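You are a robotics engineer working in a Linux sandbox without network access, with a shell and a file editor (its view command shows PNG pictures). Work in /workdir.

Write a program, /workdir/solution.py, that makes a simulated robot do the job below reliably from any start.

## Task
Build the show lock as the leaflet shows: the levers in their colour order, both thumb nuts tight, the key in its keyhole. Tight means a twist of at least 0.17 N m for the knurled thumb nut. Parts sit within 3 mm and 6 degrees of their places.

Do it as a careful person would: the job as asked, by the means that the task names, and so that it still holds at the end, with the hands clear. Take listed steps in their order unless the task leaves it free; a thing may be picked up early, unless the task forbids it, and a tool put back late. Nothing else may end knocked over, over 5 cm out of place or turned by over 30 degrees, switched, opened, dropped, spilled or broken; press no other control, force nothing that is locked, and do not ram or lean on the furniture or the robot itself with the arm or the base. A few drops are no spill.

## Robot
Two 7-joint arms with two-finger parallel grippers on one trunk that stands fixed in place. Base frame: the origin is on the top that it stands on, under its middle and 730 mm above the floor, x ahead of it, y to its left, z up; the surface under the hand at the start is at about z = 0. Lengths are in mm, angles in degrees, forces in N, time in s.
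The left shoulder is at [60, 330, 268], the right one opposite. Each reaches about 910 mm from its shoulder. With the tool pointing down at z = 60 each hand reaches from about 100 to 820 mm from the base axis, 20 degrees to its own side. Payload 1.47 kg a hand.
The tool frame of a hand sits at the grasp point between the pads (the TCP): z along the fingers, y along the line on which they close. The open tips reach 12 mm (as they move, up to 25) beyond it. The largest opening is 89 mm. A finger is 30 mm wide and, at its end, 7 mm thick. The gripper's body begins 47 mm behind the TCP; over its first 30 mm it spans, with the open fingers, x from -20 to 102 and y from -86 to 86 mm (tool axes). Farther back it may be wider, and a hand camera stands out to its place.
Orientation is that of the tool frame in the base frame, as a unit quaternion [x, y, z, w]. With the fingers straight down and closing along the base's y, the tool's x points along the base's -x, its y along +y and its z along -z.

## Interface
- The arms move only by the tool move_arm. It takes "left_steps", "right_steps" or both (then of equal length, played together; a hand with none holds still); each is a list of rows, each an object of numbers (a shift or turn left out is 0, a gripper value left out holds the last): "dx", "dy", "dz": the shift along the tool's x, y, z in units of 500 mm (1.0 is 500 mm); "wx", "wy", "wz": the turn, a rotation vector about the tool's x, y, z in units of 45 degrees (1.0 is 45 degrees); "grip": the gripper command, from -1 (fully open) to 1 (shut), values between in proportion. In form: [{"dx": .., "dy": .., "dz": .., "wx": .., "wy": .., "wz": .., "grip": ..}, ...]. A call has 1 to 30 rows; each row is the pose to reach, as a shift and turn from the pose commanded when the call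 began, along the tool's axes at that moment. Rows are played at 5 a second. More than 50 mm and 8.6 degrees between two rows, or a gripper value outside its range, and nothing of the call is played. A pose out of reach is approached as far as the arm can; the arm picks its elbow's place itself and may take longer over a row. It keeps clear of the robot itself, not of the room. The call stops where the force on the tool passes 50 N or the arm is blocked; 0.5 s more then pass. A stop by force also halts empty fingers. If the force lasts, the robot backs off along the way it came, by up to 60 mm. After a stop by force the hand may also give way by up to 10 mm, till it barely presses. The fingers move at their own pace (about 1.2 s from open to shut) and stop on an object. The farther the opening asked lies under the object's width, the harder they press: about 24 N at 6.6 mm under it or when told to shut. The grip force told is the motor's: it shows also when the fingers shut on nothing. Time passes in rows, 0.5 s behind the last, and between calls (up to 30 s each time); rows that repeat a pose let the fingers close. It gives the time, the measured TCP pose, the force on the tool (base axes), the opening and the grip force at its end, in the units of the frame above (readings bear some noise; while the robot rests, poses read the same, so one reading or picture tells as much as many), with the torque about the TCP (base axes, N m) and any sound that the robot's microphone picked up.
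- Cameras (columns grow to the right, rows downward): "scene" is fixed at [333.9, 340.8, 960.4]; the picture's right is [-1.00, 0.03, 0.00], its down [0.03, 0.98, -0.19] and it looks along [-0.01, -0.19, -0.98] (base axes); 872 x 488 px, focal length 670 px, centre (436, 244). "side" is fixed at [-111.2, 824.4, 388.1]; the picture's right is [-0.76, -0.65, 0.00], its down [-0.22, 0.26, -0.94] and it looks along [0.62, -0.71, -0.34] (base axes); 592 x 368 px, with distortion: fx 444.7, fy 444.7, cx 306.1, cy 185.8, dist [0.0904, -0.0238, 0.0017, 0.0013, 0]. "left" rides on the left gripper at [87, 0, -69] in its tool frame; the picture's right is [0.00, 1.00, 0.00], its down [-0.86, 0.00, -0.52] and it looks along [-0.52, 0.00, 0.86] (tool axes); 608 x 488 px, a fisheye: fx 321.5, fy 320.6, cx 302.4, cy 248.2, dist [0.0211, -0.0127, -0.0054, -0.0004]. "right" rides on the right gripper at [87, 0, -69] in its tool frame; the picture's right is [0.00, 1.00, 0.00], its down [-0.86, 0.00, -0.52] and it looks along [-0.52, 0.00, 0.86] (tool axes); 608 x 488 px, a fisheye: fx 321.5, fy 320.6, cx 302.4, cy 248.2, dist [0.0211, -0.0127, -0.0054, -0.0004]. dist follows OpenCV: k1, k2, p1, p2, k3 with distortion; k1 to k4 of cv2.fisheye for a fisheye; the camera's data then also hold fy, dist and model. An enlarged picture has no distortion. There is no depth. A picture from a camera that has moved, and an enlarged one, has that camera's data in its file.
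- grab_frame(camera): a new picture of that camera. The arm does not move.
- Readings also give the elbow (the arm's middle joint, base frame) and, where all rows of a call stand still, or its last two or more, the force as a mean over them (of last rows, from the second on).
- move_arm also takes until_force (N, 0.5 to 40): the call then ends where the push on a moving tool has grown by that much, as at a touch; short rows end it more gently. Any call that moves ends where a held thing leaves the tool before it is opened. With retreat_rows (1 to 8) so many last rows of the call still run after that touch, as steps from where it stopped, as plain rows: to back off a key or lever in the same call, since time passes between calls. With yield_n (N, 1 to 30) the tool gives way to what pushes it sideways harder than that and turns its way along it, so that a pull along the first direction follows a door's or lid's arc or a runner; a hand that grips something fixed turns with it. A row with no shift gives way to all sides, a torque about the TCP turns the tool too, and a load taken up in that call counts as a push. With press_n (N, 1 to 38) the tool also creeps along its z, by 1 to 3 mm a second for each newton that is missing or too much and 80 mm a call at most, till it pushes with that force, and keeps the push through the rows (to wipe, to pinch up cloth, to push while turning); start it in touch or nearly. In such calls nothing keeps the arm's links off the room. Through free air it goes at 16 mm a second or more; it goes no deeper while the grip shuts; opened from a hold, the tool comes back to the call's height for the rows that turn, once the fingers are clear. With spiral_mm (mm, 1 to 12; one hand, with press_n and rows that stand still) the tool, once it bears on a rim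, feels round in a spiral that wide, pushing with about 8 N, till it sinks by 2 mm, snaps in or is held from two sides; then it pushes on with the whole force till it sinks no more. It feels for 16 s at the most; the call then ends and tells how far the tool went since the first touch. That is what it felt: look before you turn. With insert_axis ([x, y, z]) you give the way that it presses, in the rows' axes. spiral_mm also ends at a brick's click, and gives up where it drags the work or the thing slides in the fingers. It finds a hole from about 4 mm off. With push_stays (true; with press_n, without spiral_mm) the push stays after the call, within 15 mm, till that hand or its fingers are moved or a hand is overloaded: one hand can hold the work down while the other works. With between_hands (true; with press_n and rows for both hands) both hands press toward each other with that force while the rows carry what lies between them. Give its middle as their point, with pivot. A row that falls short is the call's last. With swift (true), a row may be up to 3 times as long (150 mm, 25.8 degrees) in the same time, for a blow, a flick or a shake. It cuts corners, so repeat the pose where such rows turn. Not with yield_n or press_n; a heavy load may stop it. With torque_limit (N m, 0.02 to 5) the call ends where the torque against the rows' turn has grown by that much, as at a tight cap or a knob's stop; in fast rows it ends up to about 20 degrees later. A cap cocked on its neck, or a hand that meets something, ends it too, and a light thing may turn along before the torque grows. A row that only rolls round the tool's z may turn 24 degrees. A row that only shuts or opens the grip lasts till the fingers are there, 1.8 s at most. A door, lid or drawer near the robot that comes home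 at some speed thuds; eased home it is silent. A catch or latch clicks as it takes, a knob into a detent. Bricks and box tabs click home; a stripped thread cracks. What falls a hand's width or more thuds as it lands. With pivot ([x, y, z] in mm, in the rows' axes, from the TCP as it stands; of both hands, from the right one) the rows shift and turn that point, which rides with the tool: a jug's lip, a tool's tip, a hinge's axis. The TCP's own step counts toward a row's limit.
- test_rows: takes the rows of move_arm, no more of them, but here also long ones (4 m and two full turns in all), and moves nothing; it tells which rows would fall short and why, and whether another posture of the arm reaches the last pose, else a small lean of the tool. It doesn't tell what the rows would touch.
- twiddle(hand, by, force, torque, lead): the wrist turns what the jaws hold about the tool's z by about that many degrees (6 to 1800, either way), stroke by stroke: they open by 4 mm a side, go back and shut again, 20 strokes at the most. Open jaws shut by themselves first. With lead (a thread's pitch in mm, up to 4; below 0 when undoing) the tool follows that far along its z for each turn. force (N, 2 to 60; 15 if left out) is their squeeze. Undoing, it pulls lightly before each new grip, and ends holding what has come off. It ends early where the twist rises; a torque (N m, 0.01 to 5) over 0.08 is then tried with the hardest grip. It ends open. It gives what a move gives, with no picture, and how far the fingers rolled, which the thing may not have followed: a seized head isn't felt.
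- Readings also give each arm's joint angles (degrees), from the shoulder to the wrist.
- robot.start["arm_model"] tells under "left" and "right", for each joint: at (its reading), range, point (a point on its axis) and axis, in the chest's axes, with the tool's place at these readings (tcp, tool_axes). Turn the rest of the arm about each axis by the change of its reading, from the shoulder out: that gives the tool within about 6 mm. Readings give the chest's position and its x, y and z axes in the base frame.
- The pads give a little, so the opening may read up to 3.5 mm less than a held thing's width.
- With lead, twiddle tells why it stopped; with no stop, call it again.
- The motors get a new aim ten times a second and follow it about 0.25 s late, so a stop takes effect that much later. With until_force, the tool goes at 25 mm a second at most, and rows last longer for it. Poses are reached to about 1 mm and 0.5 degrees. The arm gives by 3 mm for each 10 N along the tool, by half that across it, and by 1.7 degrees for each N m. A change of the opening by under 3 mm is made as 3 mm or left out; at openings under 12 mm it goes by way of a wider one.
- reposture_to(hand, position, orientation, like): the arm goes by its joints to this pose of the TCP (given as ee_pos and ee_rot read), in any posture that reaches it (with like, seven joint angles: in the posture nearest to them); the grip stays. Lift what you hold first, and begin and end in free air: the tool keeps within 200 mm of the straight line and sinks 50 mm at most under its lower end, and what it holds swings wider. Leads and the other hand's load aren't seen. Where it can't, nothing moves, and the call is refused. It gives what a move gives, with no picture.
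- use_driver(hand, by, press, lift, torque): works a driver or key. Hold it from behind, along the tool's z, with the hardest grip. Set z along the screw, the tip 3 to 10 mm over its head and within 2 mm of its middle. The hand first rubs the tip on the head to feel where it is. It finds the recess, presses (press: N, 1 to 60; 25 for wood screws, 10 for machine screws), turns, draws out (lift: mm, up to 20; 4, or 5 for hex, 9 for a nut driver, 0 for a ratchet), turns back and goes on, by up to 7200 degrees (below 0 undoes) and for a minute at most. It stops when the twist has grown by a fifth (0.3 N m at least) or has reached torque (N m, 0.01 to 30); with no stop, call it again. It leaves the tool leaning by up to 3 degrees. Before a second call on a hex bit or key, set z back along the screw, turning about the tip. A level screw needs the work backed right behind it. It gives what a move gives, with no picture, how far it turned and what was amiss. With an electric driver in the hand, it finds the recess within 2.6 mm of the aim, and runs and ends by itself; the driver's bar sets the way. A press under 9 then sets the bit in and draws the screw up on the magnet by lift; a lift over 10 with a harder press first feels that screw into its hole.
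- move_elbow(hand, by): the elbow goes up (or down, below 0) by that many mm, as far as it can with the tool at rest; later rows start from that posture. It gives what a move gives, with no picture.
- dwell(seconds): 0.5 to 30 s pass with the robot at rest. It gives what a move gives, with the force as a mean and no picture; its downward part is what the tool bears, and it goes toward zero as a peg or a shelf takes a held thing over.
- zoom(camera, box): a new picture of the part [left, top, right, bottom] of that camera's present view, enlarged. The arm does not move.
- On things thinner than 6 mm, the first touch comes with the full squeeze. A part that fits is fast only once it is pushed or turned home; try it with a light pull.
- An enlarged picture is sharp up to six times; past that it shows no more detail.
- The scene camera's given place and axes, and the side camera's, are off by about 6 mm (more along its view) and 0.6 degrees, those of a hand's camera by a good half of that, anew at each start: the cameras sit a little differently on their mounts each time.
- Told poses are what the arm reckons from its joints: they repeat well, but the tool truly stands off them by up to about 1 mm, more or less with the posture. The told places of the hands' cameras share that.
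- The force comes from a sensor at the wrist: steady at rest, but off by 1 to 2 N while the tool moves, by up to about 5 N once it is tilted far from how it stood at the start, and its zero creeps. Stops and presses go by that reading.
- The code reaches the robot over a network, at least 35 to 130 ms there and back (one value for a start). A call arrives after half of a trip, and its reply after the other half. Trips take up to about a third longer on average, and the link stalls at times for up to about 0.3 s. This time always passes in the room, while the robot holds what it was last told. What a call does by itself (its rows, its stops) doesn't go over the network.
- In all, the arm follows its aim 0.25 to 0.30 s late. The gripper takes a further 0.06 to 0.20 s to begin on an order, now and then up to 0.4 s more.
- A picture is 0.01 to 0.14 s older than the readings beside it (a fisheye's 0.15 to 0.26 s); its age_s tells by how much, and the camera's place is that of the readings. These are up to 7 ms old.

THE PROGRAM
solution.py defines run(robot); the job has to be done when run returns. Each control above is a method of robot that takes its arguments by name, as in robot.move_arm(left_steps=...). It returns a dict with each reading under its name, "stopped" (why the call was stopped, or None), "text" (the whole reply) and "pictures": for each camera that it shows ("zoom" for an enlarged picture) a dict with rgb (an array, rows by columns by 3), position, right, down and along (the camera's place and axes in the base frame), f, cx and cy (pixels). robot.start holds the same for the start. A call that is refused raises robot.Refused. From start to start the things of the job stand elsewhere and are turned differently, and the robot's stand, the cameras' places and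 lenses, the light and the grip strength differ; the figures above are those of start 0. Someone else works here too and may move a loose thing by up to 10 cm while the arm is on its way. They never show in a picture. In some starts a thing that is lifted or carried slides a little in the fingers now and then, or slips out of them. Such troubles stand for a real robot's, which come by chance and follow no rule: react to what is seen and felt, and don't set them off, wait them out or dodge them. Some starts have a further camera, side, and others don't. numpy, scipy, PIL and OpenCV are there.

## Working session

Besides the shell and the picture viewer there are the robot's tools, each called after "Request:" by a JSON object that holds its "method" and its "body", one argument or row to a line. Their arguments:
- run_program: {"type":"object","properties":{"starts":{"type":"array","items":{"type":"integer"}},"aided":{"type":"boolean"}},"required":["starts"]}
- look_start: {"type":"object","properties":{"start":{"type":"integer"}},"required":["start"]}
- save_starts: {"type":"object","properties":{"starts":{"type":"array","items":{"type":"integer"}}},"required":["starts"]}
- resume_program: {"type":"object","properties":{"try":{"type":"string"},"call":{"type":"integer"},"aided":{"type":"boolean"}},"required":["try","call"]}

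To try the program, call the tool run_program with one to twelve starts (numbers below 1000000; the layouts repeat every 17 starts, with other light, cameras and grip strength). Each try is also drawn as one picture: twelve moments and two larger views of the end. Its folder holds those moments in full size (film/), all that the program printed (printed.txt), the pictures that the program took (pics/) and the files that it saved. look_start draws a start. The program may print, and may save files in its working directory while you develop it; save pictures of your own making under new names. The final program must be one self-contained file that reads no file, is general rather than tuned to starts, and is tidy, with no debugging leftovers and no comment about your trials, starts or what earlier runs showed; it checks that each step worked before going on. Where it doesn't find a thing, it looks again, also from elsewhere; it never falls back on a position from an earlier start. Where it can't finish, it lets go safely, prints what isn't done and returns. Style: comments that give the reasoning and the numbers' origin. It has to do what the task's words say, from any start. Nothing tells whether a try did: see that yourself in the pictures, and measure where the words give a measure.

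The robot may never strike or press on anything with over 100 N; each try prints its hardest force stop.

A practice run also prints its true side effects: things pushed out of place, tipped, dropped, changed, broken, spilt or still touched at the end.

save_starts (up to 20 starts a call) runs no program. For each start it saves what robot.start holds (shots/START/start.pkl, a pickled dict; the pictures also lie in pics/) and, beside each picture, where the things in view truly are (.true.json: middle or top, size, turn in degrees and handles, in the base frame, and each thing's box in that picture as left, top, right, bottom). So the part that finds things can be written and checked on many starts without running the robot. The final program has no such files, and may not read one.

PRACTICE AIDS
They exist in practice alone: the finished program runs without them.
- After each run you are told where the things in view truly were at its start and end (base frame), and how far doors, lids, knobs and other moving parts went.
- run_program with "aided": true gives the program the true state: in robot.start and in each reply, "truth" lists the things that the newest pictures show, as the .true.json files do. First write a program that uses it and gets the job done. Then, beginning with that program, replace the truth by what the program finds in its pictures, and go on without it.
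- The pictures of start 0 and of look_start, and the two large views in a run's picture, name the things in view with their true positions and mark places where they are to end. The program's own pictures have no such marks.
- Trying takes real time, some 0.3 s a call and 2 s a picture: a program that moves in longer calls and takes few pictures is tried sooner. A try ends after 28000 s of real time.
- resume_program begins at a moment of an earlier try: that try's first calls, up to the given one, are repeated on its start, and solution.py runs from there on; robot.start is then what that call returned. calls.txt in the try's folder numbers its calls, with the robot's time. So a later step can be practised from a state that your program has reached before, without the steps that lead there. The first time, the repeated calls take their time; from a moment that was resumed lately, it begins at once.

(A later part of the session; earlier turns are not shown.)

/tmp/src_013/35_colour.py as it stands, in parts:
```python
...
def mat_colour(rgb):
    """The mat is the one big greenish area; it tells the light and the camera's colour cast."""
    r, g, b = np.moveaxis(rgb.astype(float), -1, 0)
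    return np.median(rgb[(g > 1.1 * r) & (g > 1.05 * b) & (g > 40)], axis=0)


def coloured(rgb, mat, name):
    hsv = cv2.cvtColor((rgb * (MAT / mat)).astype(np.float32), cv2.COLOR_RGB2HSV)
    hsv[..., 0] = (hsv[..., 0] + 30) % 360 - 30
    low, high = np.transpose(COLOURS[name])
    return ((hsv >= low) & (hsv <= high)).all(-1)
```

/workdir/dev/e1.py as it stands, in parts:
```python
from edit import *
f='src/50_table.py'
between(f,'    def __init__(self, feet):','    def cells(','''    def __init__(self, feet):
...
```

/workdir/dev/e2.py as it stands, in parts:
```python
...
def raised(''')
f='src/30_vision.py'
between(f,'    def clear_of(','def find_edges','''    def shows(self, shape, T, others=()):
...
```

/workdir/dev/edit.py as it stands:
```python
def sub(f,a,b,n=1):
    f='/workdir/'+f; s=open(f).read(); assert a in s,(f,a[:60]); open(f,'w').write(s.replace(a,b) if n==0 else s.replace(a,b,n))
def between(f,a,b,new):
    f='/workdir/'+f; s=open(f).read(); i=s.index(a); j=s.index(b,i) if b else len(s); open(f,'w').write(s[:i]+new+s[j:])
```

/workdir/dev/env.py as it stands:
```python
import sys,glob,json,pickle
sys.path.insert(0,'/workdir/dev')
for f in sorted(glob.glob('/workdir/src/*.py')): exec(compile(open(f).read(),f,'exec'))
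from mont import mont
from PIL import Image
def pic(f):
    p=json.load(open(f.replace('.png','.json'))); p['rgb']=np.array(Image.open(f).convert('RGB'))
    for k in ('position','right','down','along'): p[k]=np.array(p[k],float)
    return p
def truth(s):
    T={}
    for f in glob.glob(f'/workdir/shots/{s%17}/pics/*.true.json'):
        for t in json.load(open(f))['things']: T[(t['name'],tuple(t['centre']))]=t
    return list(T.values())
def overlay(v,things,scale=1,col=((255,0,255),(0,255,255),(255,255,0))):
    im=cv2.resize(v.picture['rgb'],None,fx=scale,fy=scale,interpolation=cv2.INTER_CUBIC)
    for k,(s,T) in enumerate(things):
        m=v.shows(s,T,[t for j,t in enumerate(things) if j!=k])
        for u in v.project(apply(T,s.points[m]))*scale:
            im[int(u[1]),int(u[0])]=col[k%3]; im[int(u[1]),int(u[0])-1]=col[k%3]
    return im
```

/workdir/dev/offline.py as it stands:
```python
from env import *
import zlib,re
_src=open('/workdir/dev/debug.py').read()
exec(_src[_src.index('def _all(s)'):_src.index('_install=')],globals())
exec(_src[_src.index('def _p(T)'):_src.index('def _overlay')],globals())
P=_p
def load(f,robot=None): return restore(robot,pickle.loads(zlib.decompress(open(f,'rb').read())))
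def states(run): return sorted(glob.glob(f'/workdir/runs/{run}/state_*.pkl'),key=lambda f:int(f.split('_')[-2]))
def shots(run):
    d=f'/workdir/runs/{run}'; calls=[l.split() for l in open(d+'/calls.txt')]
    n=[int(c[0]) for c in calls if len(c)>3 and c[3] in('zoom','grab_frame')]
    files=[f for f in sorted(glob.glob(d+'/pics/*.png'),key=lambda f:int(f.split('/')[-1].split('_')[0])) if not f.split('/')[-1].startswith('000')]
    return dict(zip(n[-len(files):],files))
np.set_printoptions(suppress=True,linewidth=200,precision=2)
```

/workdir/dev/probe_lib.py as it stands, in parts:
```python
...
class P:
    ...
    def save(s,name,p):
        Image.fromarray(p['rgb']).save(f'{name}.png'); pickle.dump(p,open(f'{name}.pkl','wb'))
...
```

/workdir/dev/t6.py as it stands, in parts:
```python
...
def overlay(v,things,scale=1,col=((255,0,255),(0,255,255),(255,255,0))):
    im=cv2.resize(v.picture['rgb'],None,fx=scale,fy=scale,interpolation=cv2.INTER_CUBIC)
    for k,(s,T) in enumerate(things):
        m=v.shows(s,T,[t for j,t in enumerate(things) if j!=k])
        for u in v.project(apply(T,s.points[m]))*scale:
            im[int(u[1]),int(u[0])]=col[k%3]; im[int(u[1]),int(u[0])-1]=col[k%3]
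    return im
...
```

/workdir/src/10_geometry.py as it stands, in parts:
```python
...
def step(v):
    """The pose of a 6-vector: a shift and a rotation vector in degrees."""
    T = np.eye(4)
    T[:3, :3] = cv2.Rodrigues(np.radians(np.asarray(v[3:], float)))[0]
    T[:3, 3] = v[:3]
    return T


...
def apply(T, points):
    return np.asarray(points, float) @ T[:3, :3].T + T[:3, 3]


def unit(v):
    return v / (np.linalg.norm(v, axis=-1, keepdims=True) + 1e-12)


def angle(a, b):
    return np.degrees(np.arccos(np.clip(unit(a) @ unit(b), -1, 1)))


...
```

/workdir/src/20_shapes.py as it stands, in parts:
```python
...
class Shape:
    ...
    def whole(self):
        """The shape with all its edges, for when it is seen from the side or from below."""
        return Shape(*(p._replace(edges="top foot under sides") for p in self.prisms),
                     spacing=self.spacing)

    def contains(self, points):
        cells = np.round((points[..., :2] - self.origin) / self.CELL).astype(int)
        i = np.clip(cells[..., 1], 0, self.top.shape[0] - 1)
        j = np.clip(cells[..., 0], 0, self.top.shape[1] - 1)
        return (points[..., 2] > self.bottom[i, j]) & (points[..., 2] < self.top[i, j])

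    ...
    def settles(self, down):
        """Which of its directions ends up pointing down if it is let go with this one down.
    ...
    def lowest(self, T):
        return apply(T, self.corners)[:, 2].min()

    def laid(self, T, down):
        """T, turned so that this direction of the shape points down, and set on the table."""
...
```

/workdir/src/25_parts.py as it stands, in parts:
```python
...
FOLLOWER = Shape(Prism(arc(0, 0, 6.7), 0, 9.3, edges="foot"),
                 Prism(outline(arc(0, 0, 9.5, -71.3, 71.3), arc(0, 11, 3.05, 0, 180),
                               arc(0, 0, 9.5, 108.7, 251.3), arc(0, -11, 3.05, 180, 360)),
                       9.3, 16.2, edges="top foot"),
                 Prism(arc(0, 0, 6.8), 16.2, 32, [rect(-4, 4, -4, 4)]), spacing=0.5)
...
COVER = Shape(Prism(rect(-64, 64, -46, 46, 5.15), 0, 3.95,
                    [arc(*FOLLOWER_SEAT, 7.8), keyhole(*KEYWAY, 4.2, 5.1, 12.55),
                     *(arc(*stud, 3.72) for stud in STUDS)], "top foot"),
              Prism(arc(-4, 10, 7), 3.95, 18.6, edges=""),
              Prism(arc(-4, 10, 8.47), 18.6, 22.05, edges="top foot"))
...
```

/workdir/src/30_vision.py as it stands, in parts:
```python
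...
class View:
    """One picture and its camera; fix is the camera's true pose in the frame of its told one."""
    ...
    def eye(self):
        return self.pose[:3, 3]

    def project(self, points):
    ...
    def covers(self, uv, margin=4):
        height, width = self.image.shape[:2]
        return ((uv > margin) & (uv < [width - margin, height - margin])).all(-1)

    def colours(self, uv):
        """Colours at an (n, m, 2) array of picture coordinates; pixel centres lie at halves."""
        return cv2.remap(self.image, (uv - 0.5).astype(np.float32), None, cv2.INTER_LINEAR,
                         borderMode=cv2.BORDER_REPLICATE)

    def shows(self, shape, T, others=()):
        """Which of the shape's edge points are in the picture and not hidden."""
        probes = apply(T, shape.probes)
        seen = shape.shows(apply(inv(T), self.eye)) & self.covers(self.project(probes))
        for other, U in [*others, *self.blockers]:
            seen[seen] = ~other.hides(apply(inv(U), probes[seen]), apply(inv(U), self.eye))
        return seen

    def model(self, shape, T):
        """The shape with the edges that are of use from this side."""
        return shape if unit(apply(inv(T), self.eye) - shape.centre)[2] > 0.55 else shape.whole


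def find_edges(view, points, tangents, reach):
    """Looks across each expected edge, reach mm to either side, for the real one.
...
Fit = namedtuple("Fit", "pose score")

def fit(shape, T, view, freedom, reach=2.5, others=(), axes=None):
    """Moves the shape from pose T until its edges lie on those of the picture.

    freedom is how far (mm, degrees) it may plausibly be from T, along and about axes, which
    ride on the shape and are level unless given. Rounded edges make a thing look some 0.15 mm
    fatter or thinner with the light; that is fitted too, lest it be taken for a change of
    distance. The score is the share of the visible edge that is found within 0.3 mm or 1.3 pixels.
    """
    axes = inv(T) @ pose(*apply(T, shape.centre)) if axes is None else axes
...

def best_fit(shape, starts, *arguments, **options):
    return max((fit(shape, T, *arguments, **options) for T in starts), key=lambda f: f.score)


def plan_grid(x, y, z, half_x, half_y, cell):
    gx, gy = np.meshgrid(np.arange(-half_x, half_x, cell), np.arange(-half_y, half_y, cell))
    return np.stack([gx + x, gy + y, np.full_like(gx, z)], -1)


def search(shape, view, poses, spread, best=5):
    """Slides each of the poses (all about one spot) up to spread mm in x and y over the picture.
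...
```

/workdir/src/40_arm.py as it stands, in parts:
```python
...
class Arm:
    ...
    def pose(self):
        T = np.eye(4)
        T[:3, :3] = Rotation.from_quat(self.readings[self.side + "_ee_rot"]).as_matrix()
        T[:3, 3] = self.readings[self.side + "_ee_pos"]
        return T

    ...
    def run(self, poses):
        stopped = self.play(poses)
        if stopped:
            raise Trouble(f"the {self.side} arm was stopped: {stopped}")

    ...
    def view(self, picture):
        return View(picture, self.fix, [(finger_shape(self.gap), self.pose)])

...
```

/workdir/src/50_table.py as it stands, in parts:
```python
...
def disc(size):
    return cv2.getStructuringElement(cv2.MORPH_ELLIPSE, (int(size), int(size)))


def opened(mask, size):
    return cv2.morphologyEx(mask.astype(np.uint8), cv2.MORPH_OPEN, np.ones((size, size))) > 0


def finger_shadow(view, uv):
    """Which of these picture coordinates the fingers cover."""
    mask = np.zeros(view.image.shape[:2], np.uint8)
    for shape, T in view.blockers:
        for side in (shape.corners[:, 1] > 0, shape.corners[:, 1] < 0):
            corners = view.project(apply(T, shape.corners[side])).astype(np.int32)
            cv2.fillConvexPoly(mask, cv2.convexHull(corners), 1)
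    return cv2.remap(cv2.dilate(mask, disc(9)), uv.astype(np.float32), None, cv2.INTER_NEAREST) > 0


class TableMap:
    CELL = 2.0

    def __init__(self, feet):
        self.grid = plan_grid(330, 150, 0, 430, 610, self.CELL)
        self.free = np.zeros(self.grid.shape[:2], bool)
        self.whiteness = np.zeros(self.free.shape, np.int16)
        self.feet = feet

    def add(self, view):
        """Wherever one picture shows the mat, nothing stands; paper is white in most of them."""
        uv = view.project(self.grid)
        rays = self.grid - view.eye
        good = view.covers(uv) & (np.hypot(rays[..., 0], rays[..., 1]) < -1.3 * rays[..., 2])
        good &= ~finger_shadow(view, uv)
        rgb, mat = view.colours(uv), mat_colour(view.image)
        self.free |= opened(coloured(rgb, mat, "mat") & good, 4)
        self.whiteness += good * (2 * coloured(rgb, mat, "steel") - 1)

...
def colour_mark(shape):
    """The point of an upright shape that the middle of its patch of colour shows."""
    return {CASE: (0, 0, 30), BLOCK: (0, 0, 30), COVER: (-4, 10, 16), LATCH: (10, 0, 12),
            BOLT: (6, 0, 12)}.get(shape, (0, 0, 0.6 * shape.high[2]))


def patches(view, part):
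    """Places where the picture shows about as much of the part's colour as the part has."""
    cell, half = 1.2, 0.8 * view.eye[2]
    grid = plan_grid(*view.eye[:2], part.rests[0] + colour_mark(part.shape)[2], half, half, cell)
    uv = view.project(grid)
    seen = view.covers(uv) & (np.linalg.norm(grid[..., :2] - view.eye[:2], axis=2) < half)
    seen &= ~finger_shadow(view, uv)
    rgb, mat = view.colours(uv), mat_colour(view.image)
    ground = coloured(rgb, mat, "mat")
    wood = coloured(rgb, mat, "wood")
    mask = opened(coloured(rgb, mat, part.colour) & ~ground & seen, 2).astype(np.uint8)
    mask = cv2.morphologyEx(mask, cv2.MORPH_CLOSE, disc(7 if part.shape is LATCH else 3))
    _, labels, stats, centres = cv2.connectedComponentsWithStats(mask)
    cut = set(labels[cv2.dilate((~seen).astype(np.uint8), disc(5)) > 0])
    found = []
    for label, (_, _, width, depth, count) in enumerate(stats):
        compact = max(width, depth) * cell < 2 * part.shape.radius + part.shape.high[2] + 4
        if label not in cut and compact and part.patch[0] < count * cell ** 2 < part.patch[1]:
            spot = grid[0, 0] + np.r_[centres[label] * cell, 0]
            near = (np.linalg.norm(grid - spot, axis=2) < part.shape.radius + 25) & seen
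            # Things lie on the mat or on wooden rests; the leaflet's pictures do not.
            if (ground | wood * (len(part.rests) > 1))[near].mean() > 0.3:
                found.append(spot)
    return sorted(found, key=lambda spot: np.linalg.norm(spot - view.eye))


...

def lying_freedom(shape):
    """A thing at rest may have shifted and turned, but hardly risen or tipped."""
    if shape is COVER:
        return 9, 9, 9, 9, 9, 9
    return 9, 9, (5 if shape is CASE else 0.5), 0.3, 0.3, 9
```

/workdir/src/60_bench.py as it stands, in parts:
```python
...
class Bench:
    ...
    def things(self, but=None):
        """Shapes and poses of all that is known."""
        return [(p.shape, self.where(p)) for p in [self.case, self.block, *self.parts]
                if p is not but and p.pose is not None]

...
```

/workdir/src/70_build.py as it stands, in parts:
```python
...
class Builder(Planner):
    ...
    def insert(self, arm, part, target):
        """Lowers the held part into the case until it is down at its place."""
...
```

```bash
cd /workdir/dev
awk '/slipped/,0' ../runs/014_start2/log.txt | grep -v "^Trace" | cut -c1-150 | head -20; cat > /tmp/a.py <<'E'
import sys; sys.path.insert(0,'/workdir/dev')
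from offline import *
b=load(states('014_start2')[4]); at=shots('014_start2'); ims=[]
for c,f in at.items():
    if c>250 and 'zoom' not in f and len(ims)<4:
        v=View(pic(f),b.right.fix); u=v.project(np.array([218,228,8.])).astype(int); print(c,f[-14:],u,v.eye)
        rgb=v.picture['rgb']; m=coloured(v.image,mat_colour(v.image),'brass')
        cr=lambda a:cv2.resize(cv2.getRectSubPix(a,(110,110),tuple(map(float,u))),(400,400),interpolation=cv2.INTER_NEAREST)
        ims.append(np.vstack([cr(rgb),cr(np.dstack([m*np.uint8(255)]*3))]))
Image.fromarray(np.hstack(ims)).save('/tmp/k.png')
E
python3 /tmp/a.py
```

```text
[403s c251] travel TROUBLE the part has slipped out of the fingers
[409s c255] travel right [ 66. 583. 199. -45.] J [121.  24. -56. 109.   7.  44.  44.] elbow [  23. -185.  525.]
[415s c259] travel right [ 67. 582. 199.  45.] J [ 89.  16. -30. 108.  31.  49. -69.] elbow [  87. -205.  537.]
[416s c262]   recognise follower [220. 230.  19.] 0.35 (219.0,231.2,0.0 y53.7 l0.0)
[426s c265] travel right [  66.  582.  198. -130.] J [107.  50. -60.  70.  24.  90. 117.] elbow [ 34. -85. 435.]
[439s c270] travel right [ 66. 582. 200. 130.] J [  70.   37.  -15.   70.   22.   90. -143.] elbow [ 146. -131.  472.]
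[440s c273]   recognise follower [219. 228.  19.] 0.33 (226.2,220.7,-0.0 y77.5 l0.1)
[450s c275] travel right [-25. 400. 330. 130.] J [  32.  -24.  -46.  116.  -18.   82. -114.] elbow [   6. -408.  550.]
[457s c277] travel left [-35. 300. 278. 138.] J [  3. -20.  38. 124.  -5.  93. 141.] elbow [ -3. 301. 558.]
[458s c280]   recognise follower [220. 229.  19.] 0.46 (211.9,228.5,-0.0 y27.8 l0.1)
[461s c282] travel left [-25. 289. 278.  95.] J [ 13. -35.  26. 140. -13.  80. 107.] elbow [-71. 337. 535.]
[462s c285]   recognise follower [222. 230.  19.] 0.46 (223.3,230.8,-0.0 y58.6 l0.1)
[474s c288] travel left [ -42.  289.  278. -124.] J [116. -65. -60. 129. -24.  97. -90.] elbow [212. 540. 415.]
[476s c291]   recognise follower [219. 227.  19.] 0.45 (226.5,218.2,0.0 y69.1 l0.1)
[480s c293] travel left [   7.  243.  277. -125.] J [ 68. -82. -54. 134. -29. 105. -79.] elbow [ -7. 611. 338.]
[481s c296]   recognise follower [222. 231.  19.] 0.45 (222.2,233.2,0.0 y61.4 l0.1)
[485s c298] travel left [ -27.  438.  277. -122.] J [131. -62. -77.  99. -32.  99. -91.] elbow [264. 489. 416.]
[486s c301]   recognise follower [222. 226.  19.] 0.43 (225.8,219.3,-0.0 y93.7 l0.1)
[490s c302] travel left [ -27.  370.  300. -120.] J [111. -56. -55. 123. -43.  95. -80.] elbow [182. 523. 459.]
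[492s c303]    reposture_to {'hand': 'left', 'position': [389.8668551176215, 162.40567463422252, 300.0], 'orientation': [-0.2845708697754302, 0.958655
257 /297_right.png [255 309] [346.44 227.8  296.55]
261 /302_right.png [237 195] [268.69 258.06 295.94]
267 /308_right.png [361 303] [319.42 151.78 295.95]
272 /314_right.png [352 177] [237.63 185.11 296.94]
```

View /tmp/k.png

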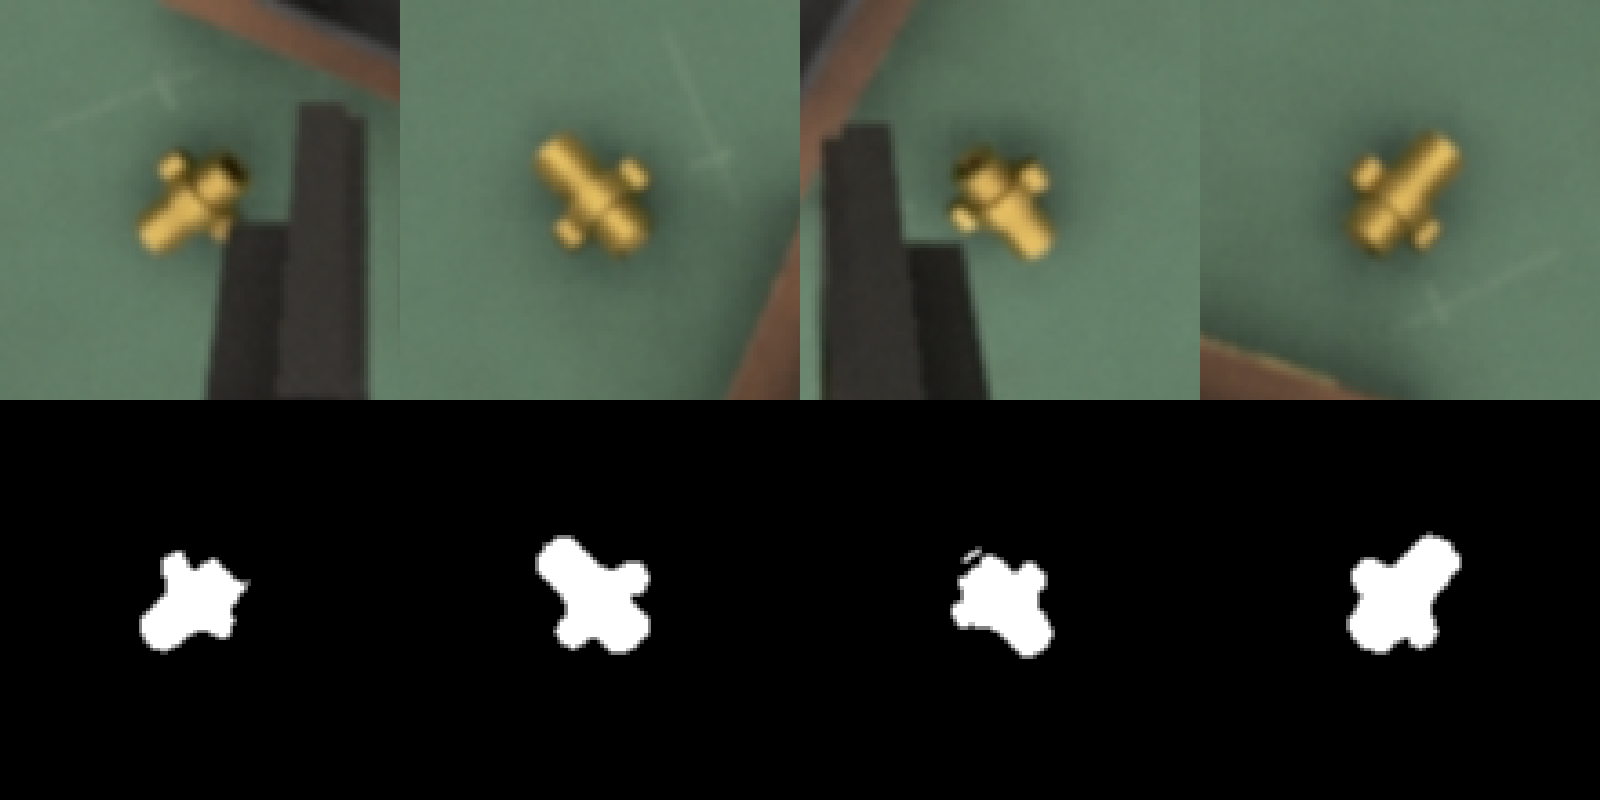

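```bash
cd /workdir/dev && python3 - <<'E'
from edit import *
# ---- vision: several views in one fit
between('src/30_vision.py','def fit(shape','def best_fit','''def fit(shape, T, views, freedom, reach=2.5, others=(), axes=None):
    """Moves the shape from pose T until its edges lie on those of the pictures.

    freedom is how far (mm, degrees) it may plausibly be from T, along and about axes, which
    ride on the shape and are level unless given. Rounded edges make a thing look some 0.15 mm
    fatter or thinner with the light; that is fitted too, lest it be taken for a change of
    distance. The score is the share of the visible edge that is found within 0.3 mm or 1.3 pixels.
    """
    axes = inv(T) @ pose(*apply(T, shape.centre)) if axes is None else axes
    start, stiffness, fat = T @ axes, np.diag(1 / np.square([*freedom, 0.15])), 0.0
    nudges = [axes @ step(0.01 * e) @ inv(axes) for e in np.eye(6)]

    def compare(view, seen):
        local, outward = shape.points[seen] + fat * shape.outward[seen], shape.outward[seen]
        points = apply(T, local)
        normals, miss = find_edges(view, points, shape.tangents[seen] @ T[:3, :3].T, span)
        nudged = np.array([apply(T @ d, local) for d in nudges] + [apply(T, local + 0.01 * outward)])
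        return normals, miss, 100 * ((view.project(nudged) - view.project(points)) * normals).sum(2).T

    for n, span in enumerate(np.r_[np.geomspace(reach, 0.5, 7), 0.5, 0.5]):
        if n % 4 == 0:
            showing = [view.shows(shape, T, others) for view in views]
            if min(map(sum, showing)) < 20:
                return Fit(T, 0.0)
        normals, miss, J = map(np.concatenate, zip(*map(compare, views, showing)))
        found, move = np.isfinite(miss), np.zeros(7)
        J, miss, strayed = J[found], miss[found], np.r_[between(start, T @ axes), fat]
        for _ in range(4):
            # Neighbouring points err alike, so each counts as a measurement good to 0.4 mm.
            weight = 1 / (1 + ((miss - J @ move) / (0.35 * span)) ** 2) ** 2 / 0.4 ** 2
            move = np.linalg.solve((J.T * weight) @ J + stiffness,
                                   (J.T * weight) @ miss - stiffness @ strayed)
        T, fat = T @ axes @ step(move[:6]) @ inv(axes), np.clip(fat + move[6], -0.3, 0.3)
    limit = np.maximum(0.3, 1.3 * np.linalg.norm(normals[found], axis=1))
    found[found] = np.abs(miss - J @ move) < limit
    # The short edges across a long thing count for as much as all those along it.
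    normals = unit(normals)
    weight = (normals @ inv(normals.T @ normals / len(normals) + 0.05 * np.eye(2)) * normals).sum(1)
    return Fit(T, np.average(found, weights=weight))


''')
sub('src/30_vision.py',"min(map(sum, showing)) < 20","min(seen.sum() for seen in showing) < 20")
sub('src/30_vision.py','''    def model(self, shape, T):''','''    def along(self, point, z):
        """The place at height z that is seen where the point is."""
        return self.eye + (point - self.eye) * (z - self.eye[2]) / (point[2] - self.eye[2])

    def nearer_and_farther(self, shape, T, rises):
        """Poses that look much the same as T from here."""
        centre = apply(T, shape.centre)
        return [pose(*(self.along(centre, centre[2] + rise) - centre)) @ T for rise in rises]

    def model(self, shape, T):''')

# ---- table
between('src/50_table.py','def finger_shadow','class TableMap','''def covered(view, uv, things, margin):
    """Which of these picture coordinates the things cover, with a margin in pixels."""
    mask = np.zeros(view.image.shape[:2], np.uint8)
    for shape, T in things:
        for block in shape.blocks:
            cv2.fillConvexPoly(mask, cv2.convexHull(view.project(apply(T, block)).astype(np.int32)), 1)
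    mask = cv2.dilate(mask, disc(2 * margin + 1))
    return cv2.remap(mask, uv.astype(np.float32), None, cv2.INTER_NEAREST) > 0


''')
sub('src/50_table.py',"good &= ~finger_shadow(view, uv)","good &= ~covered(view, uv, view.blockers, 6)")
between('src/50_table.py','def patches','def lying_freedom','''def patches(view, part, lookalikes, fallen):
    """Places where the picture shows about as much of the part's colour as the part has.

    A fallen part may show much less of it, and lie on anything.
    """
    cell, half = 1.2, 0.8 * view.eye[2]
    grid = plan_grid(*view.eye[:2], part.rests[0] + colour_mark(part.shape)[2], half, half, cell)
    uv = view.project(grid)
    seen = view.covers(uv) & (np.linalg.norm(grid[..., :2] - view.eye[:2], axis=2) < half)
    seen &= ~covered(view, uv, view.blockers, 6)
    rgb, mat = view.colours(uv), mat_colour(view.image)
    ground, wood = coloured(rgb, mat, "mat"), coloured(rgb, mat, "wood")
    mask = coloured(rgb, mat, part.colour) & ~ground & seen & ~covered(view, uv, lookalikes, 2)
    mask = cv2.morphologyEx(opened(mask, 2).astype(np.uint8), cv2.MORPH_CLOSE,
                            disc(7 if part.shape.radius > 35 and part.colour == "steel" else 3))
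    # Things lie on the mat or on wooden rests; the leaflet's pictures do not.
    ground |= wood & (len(part.rests) > 1 or fallen)
    ground |= coloured(rgb, mat, "black") & fallen
    _, labels, stats, centres = cv2.connectedComponentsWithStats(mask)
    cut = set(labels[cv2.dilate((~seen).astype(np.uint8), disc(5)) > 0])
    least, most = np.multiply(part.patch, (0.3, 1.5) if fallen else 1) / cell ** 2
    found = []
    for label, (_, _, width, depth, count) in enumerate(stats):
        compact = max(width, depth) * cell < 2 * part.shape.radius + part.shape.high[2] + 4
        if label not in cut and compact and least < count < most:
            spot = grid[0, 0] + np.r_[centres[label] * cell, 0]
            near = (np.linalg.norm(grid - spot, axis=2) < part.shape.radius + 25) & seen
            if ground[near].mean() > (0.15 if fallen else 0.3):
                found.append(spot)
    return sorted(found, key=lambda spot: np.linalg.norm(spot - view.eye))


def yaw_step(shape):
    """Between turns so close together, the part's ends move by less than 3 mm."""
    return np.clip(150 / shape.radius, 2.5, 10)


def recognise(part, view, spot):
    """Tries the part upright, at every turn and resting height, about the spot of its colour."""
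    shape, mark, fits = part.shape, colour_mark(part.shape), []
    for rest in part.rests:
        # The cover may have slid half off its rest.
        leans = [(12, 0), (-12, 0), (0, 14), (0, -14)] if rest == 9 else [(0, 0)]
        poses = [pose(*view.along(spot, rest + mark[2]), yaw, *lean) @ inv(pose(*mark))
                 for yaw in np.arange(0, part.period or 1, yaw_step(shape)) for lean in leans]
        starts = search(shape, view, poses, 6 + 0.15 * shape.radius, 4)
        fits.append(best_fit(shape, starts, [view], lying_freedom(shape)))
    return max(fits, key=lambda f: f.score)


@cache
def attitudes(part, level):
    """Directions of the part that may point down, on level ground or else anywhere."""
    # A spiral spreads them evenly, 20 degrees apart.
    z, a = np.linspace(-1, 1, 101), 2.4 * np.arange(101)
    chosen = []
    for down in np.c_[np.sqrt(1 - z * z) * np.cos(a), np.sqrt(1 - z * z) * np.sin(a), z]:
        down = part.shape.settles(down) if level else down
        # Long things do not come to rest on end, nor the cover with its knob down.
        on_end = np.ptp(part.shape.corners @ down) > 75 or part.shape is COVER and down[2] > 0
        if not on_end and all(angle(apply(pose(yaw=turn), down), other) > 12
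                              for other in chosen for turn in part.turns):
            chosen.append(down)
    return chosen


def recognise_fallen(part, view, spot, others):
    """Tries the part in any attitude, on whatever is known to be there."""
    shape = part.shape
    ray = np.array([view.along(spot, z) for z in range(70, 0, -1)])
    floor = max(ray[other.contains(apply(inv(T), ray)), 2].max(initial=0) for other, T in others)
    for level in (True, False):
        poses = []
        for down in attitudes(part, level):
            T = shape.laid(pose(), down)
            centre = apply(T, shape.centre)
            poses += [pose(*view.along(spot, floor + centre[2]), yaw) @ pose(*-centre) @ T
                      for yaw in np.arange(0, 360, 1.5 * yaw_step(shape))]
        starts = search(shape.whole, view, poses, 10 + 0.6 * shape.radius, 12)
        yield best_fit(shape.whole, starts, [view], (9, 9, 9, 12, 12, 12), 3, others)


''')
E
cat > /tmp/a.py <<'E'
import sys,time; sys.path.insert(0,'/workdir/dev')
from offline import *
b=load(states('014_start2')[4]); at=shots('014_start2'); part=b.parts[3]
for p in b.parts[:5]+b.parts[9:12]+b.parts[-1:]:
    t=time.time(); print(p.name,len(attitudes(p,True)),len(attitudes(p,False)),len(p.shape.whole.points),f'{time.time()-t:.1f}')
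ims=[];V=[]
for c,arm in ((262,b.right),(273,b.right),(280,b.left),(291,b.left)):
    v=View(pic(at[c]),arm.fix); t=time.time()
    for f in recognise_fallen(part,v,np.array([220,229,19.]),b.things(part)):
        print(c,f'{f.score:.2f}',P(f.pose),f'{time.time()-t:.1f}s'); ims.append(overlay(v,[(FOLLOWER.whole,f.pose)])); V.append((v,f))
        if c>262: break
t=time.time()
f=best_fit(FOLLOWER.whole,V[0][0].nearer_and_farther(FOLLOWER,V[0][1].pose,range(-30,31,4)),[V[0][0],V[2][0]],(9,)*6); print(f.score,P(f.pose),FOLLOWER.lowest(f.pose),angle(-f.pose[2,:3],FOLLOWER.settles(-f.pose[2,:3])),time.time()-t)
Image.fromarray(np.hstack([cv2.resize(i,(380,380)) for i in ims])).save('/tmp/k.png')
E
python3 /tmp/a.py
```

```text
latch bar 4 62 932 0.1
bolt 4 53 1210 0.1
sleeve 11 99 5193 0.2
follower 8 52 4385 0.2
red lever 4 99 956 0.2
collar 3 15 832 0.5
cover 1 7 2436 0.0
nut 3 15 1794 0.5
key 4 95 5216 0.2
262 0.89 (231.1,221.3,11.4 y-79.1 l99.0) 2.0s
262 0.89 (231.1,221.3,11.4 y101.4 l99.0) 12.9s
273 0.91 (231.1,221.7,8.5 y99.2 l98.5) 2.0s
280 0.90 (231.4,221.9,10.3 y-78.5 l99.0) 1.9s
291 0.90 (232.0,222.0,11.0 y-78.5 l99.1) 1.8s
0.8982581367041848 (231.2,221.3,11.4 y-79.9 l99.3) -0.639857628678941 9.53629830051326 0.6983873844146729
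```

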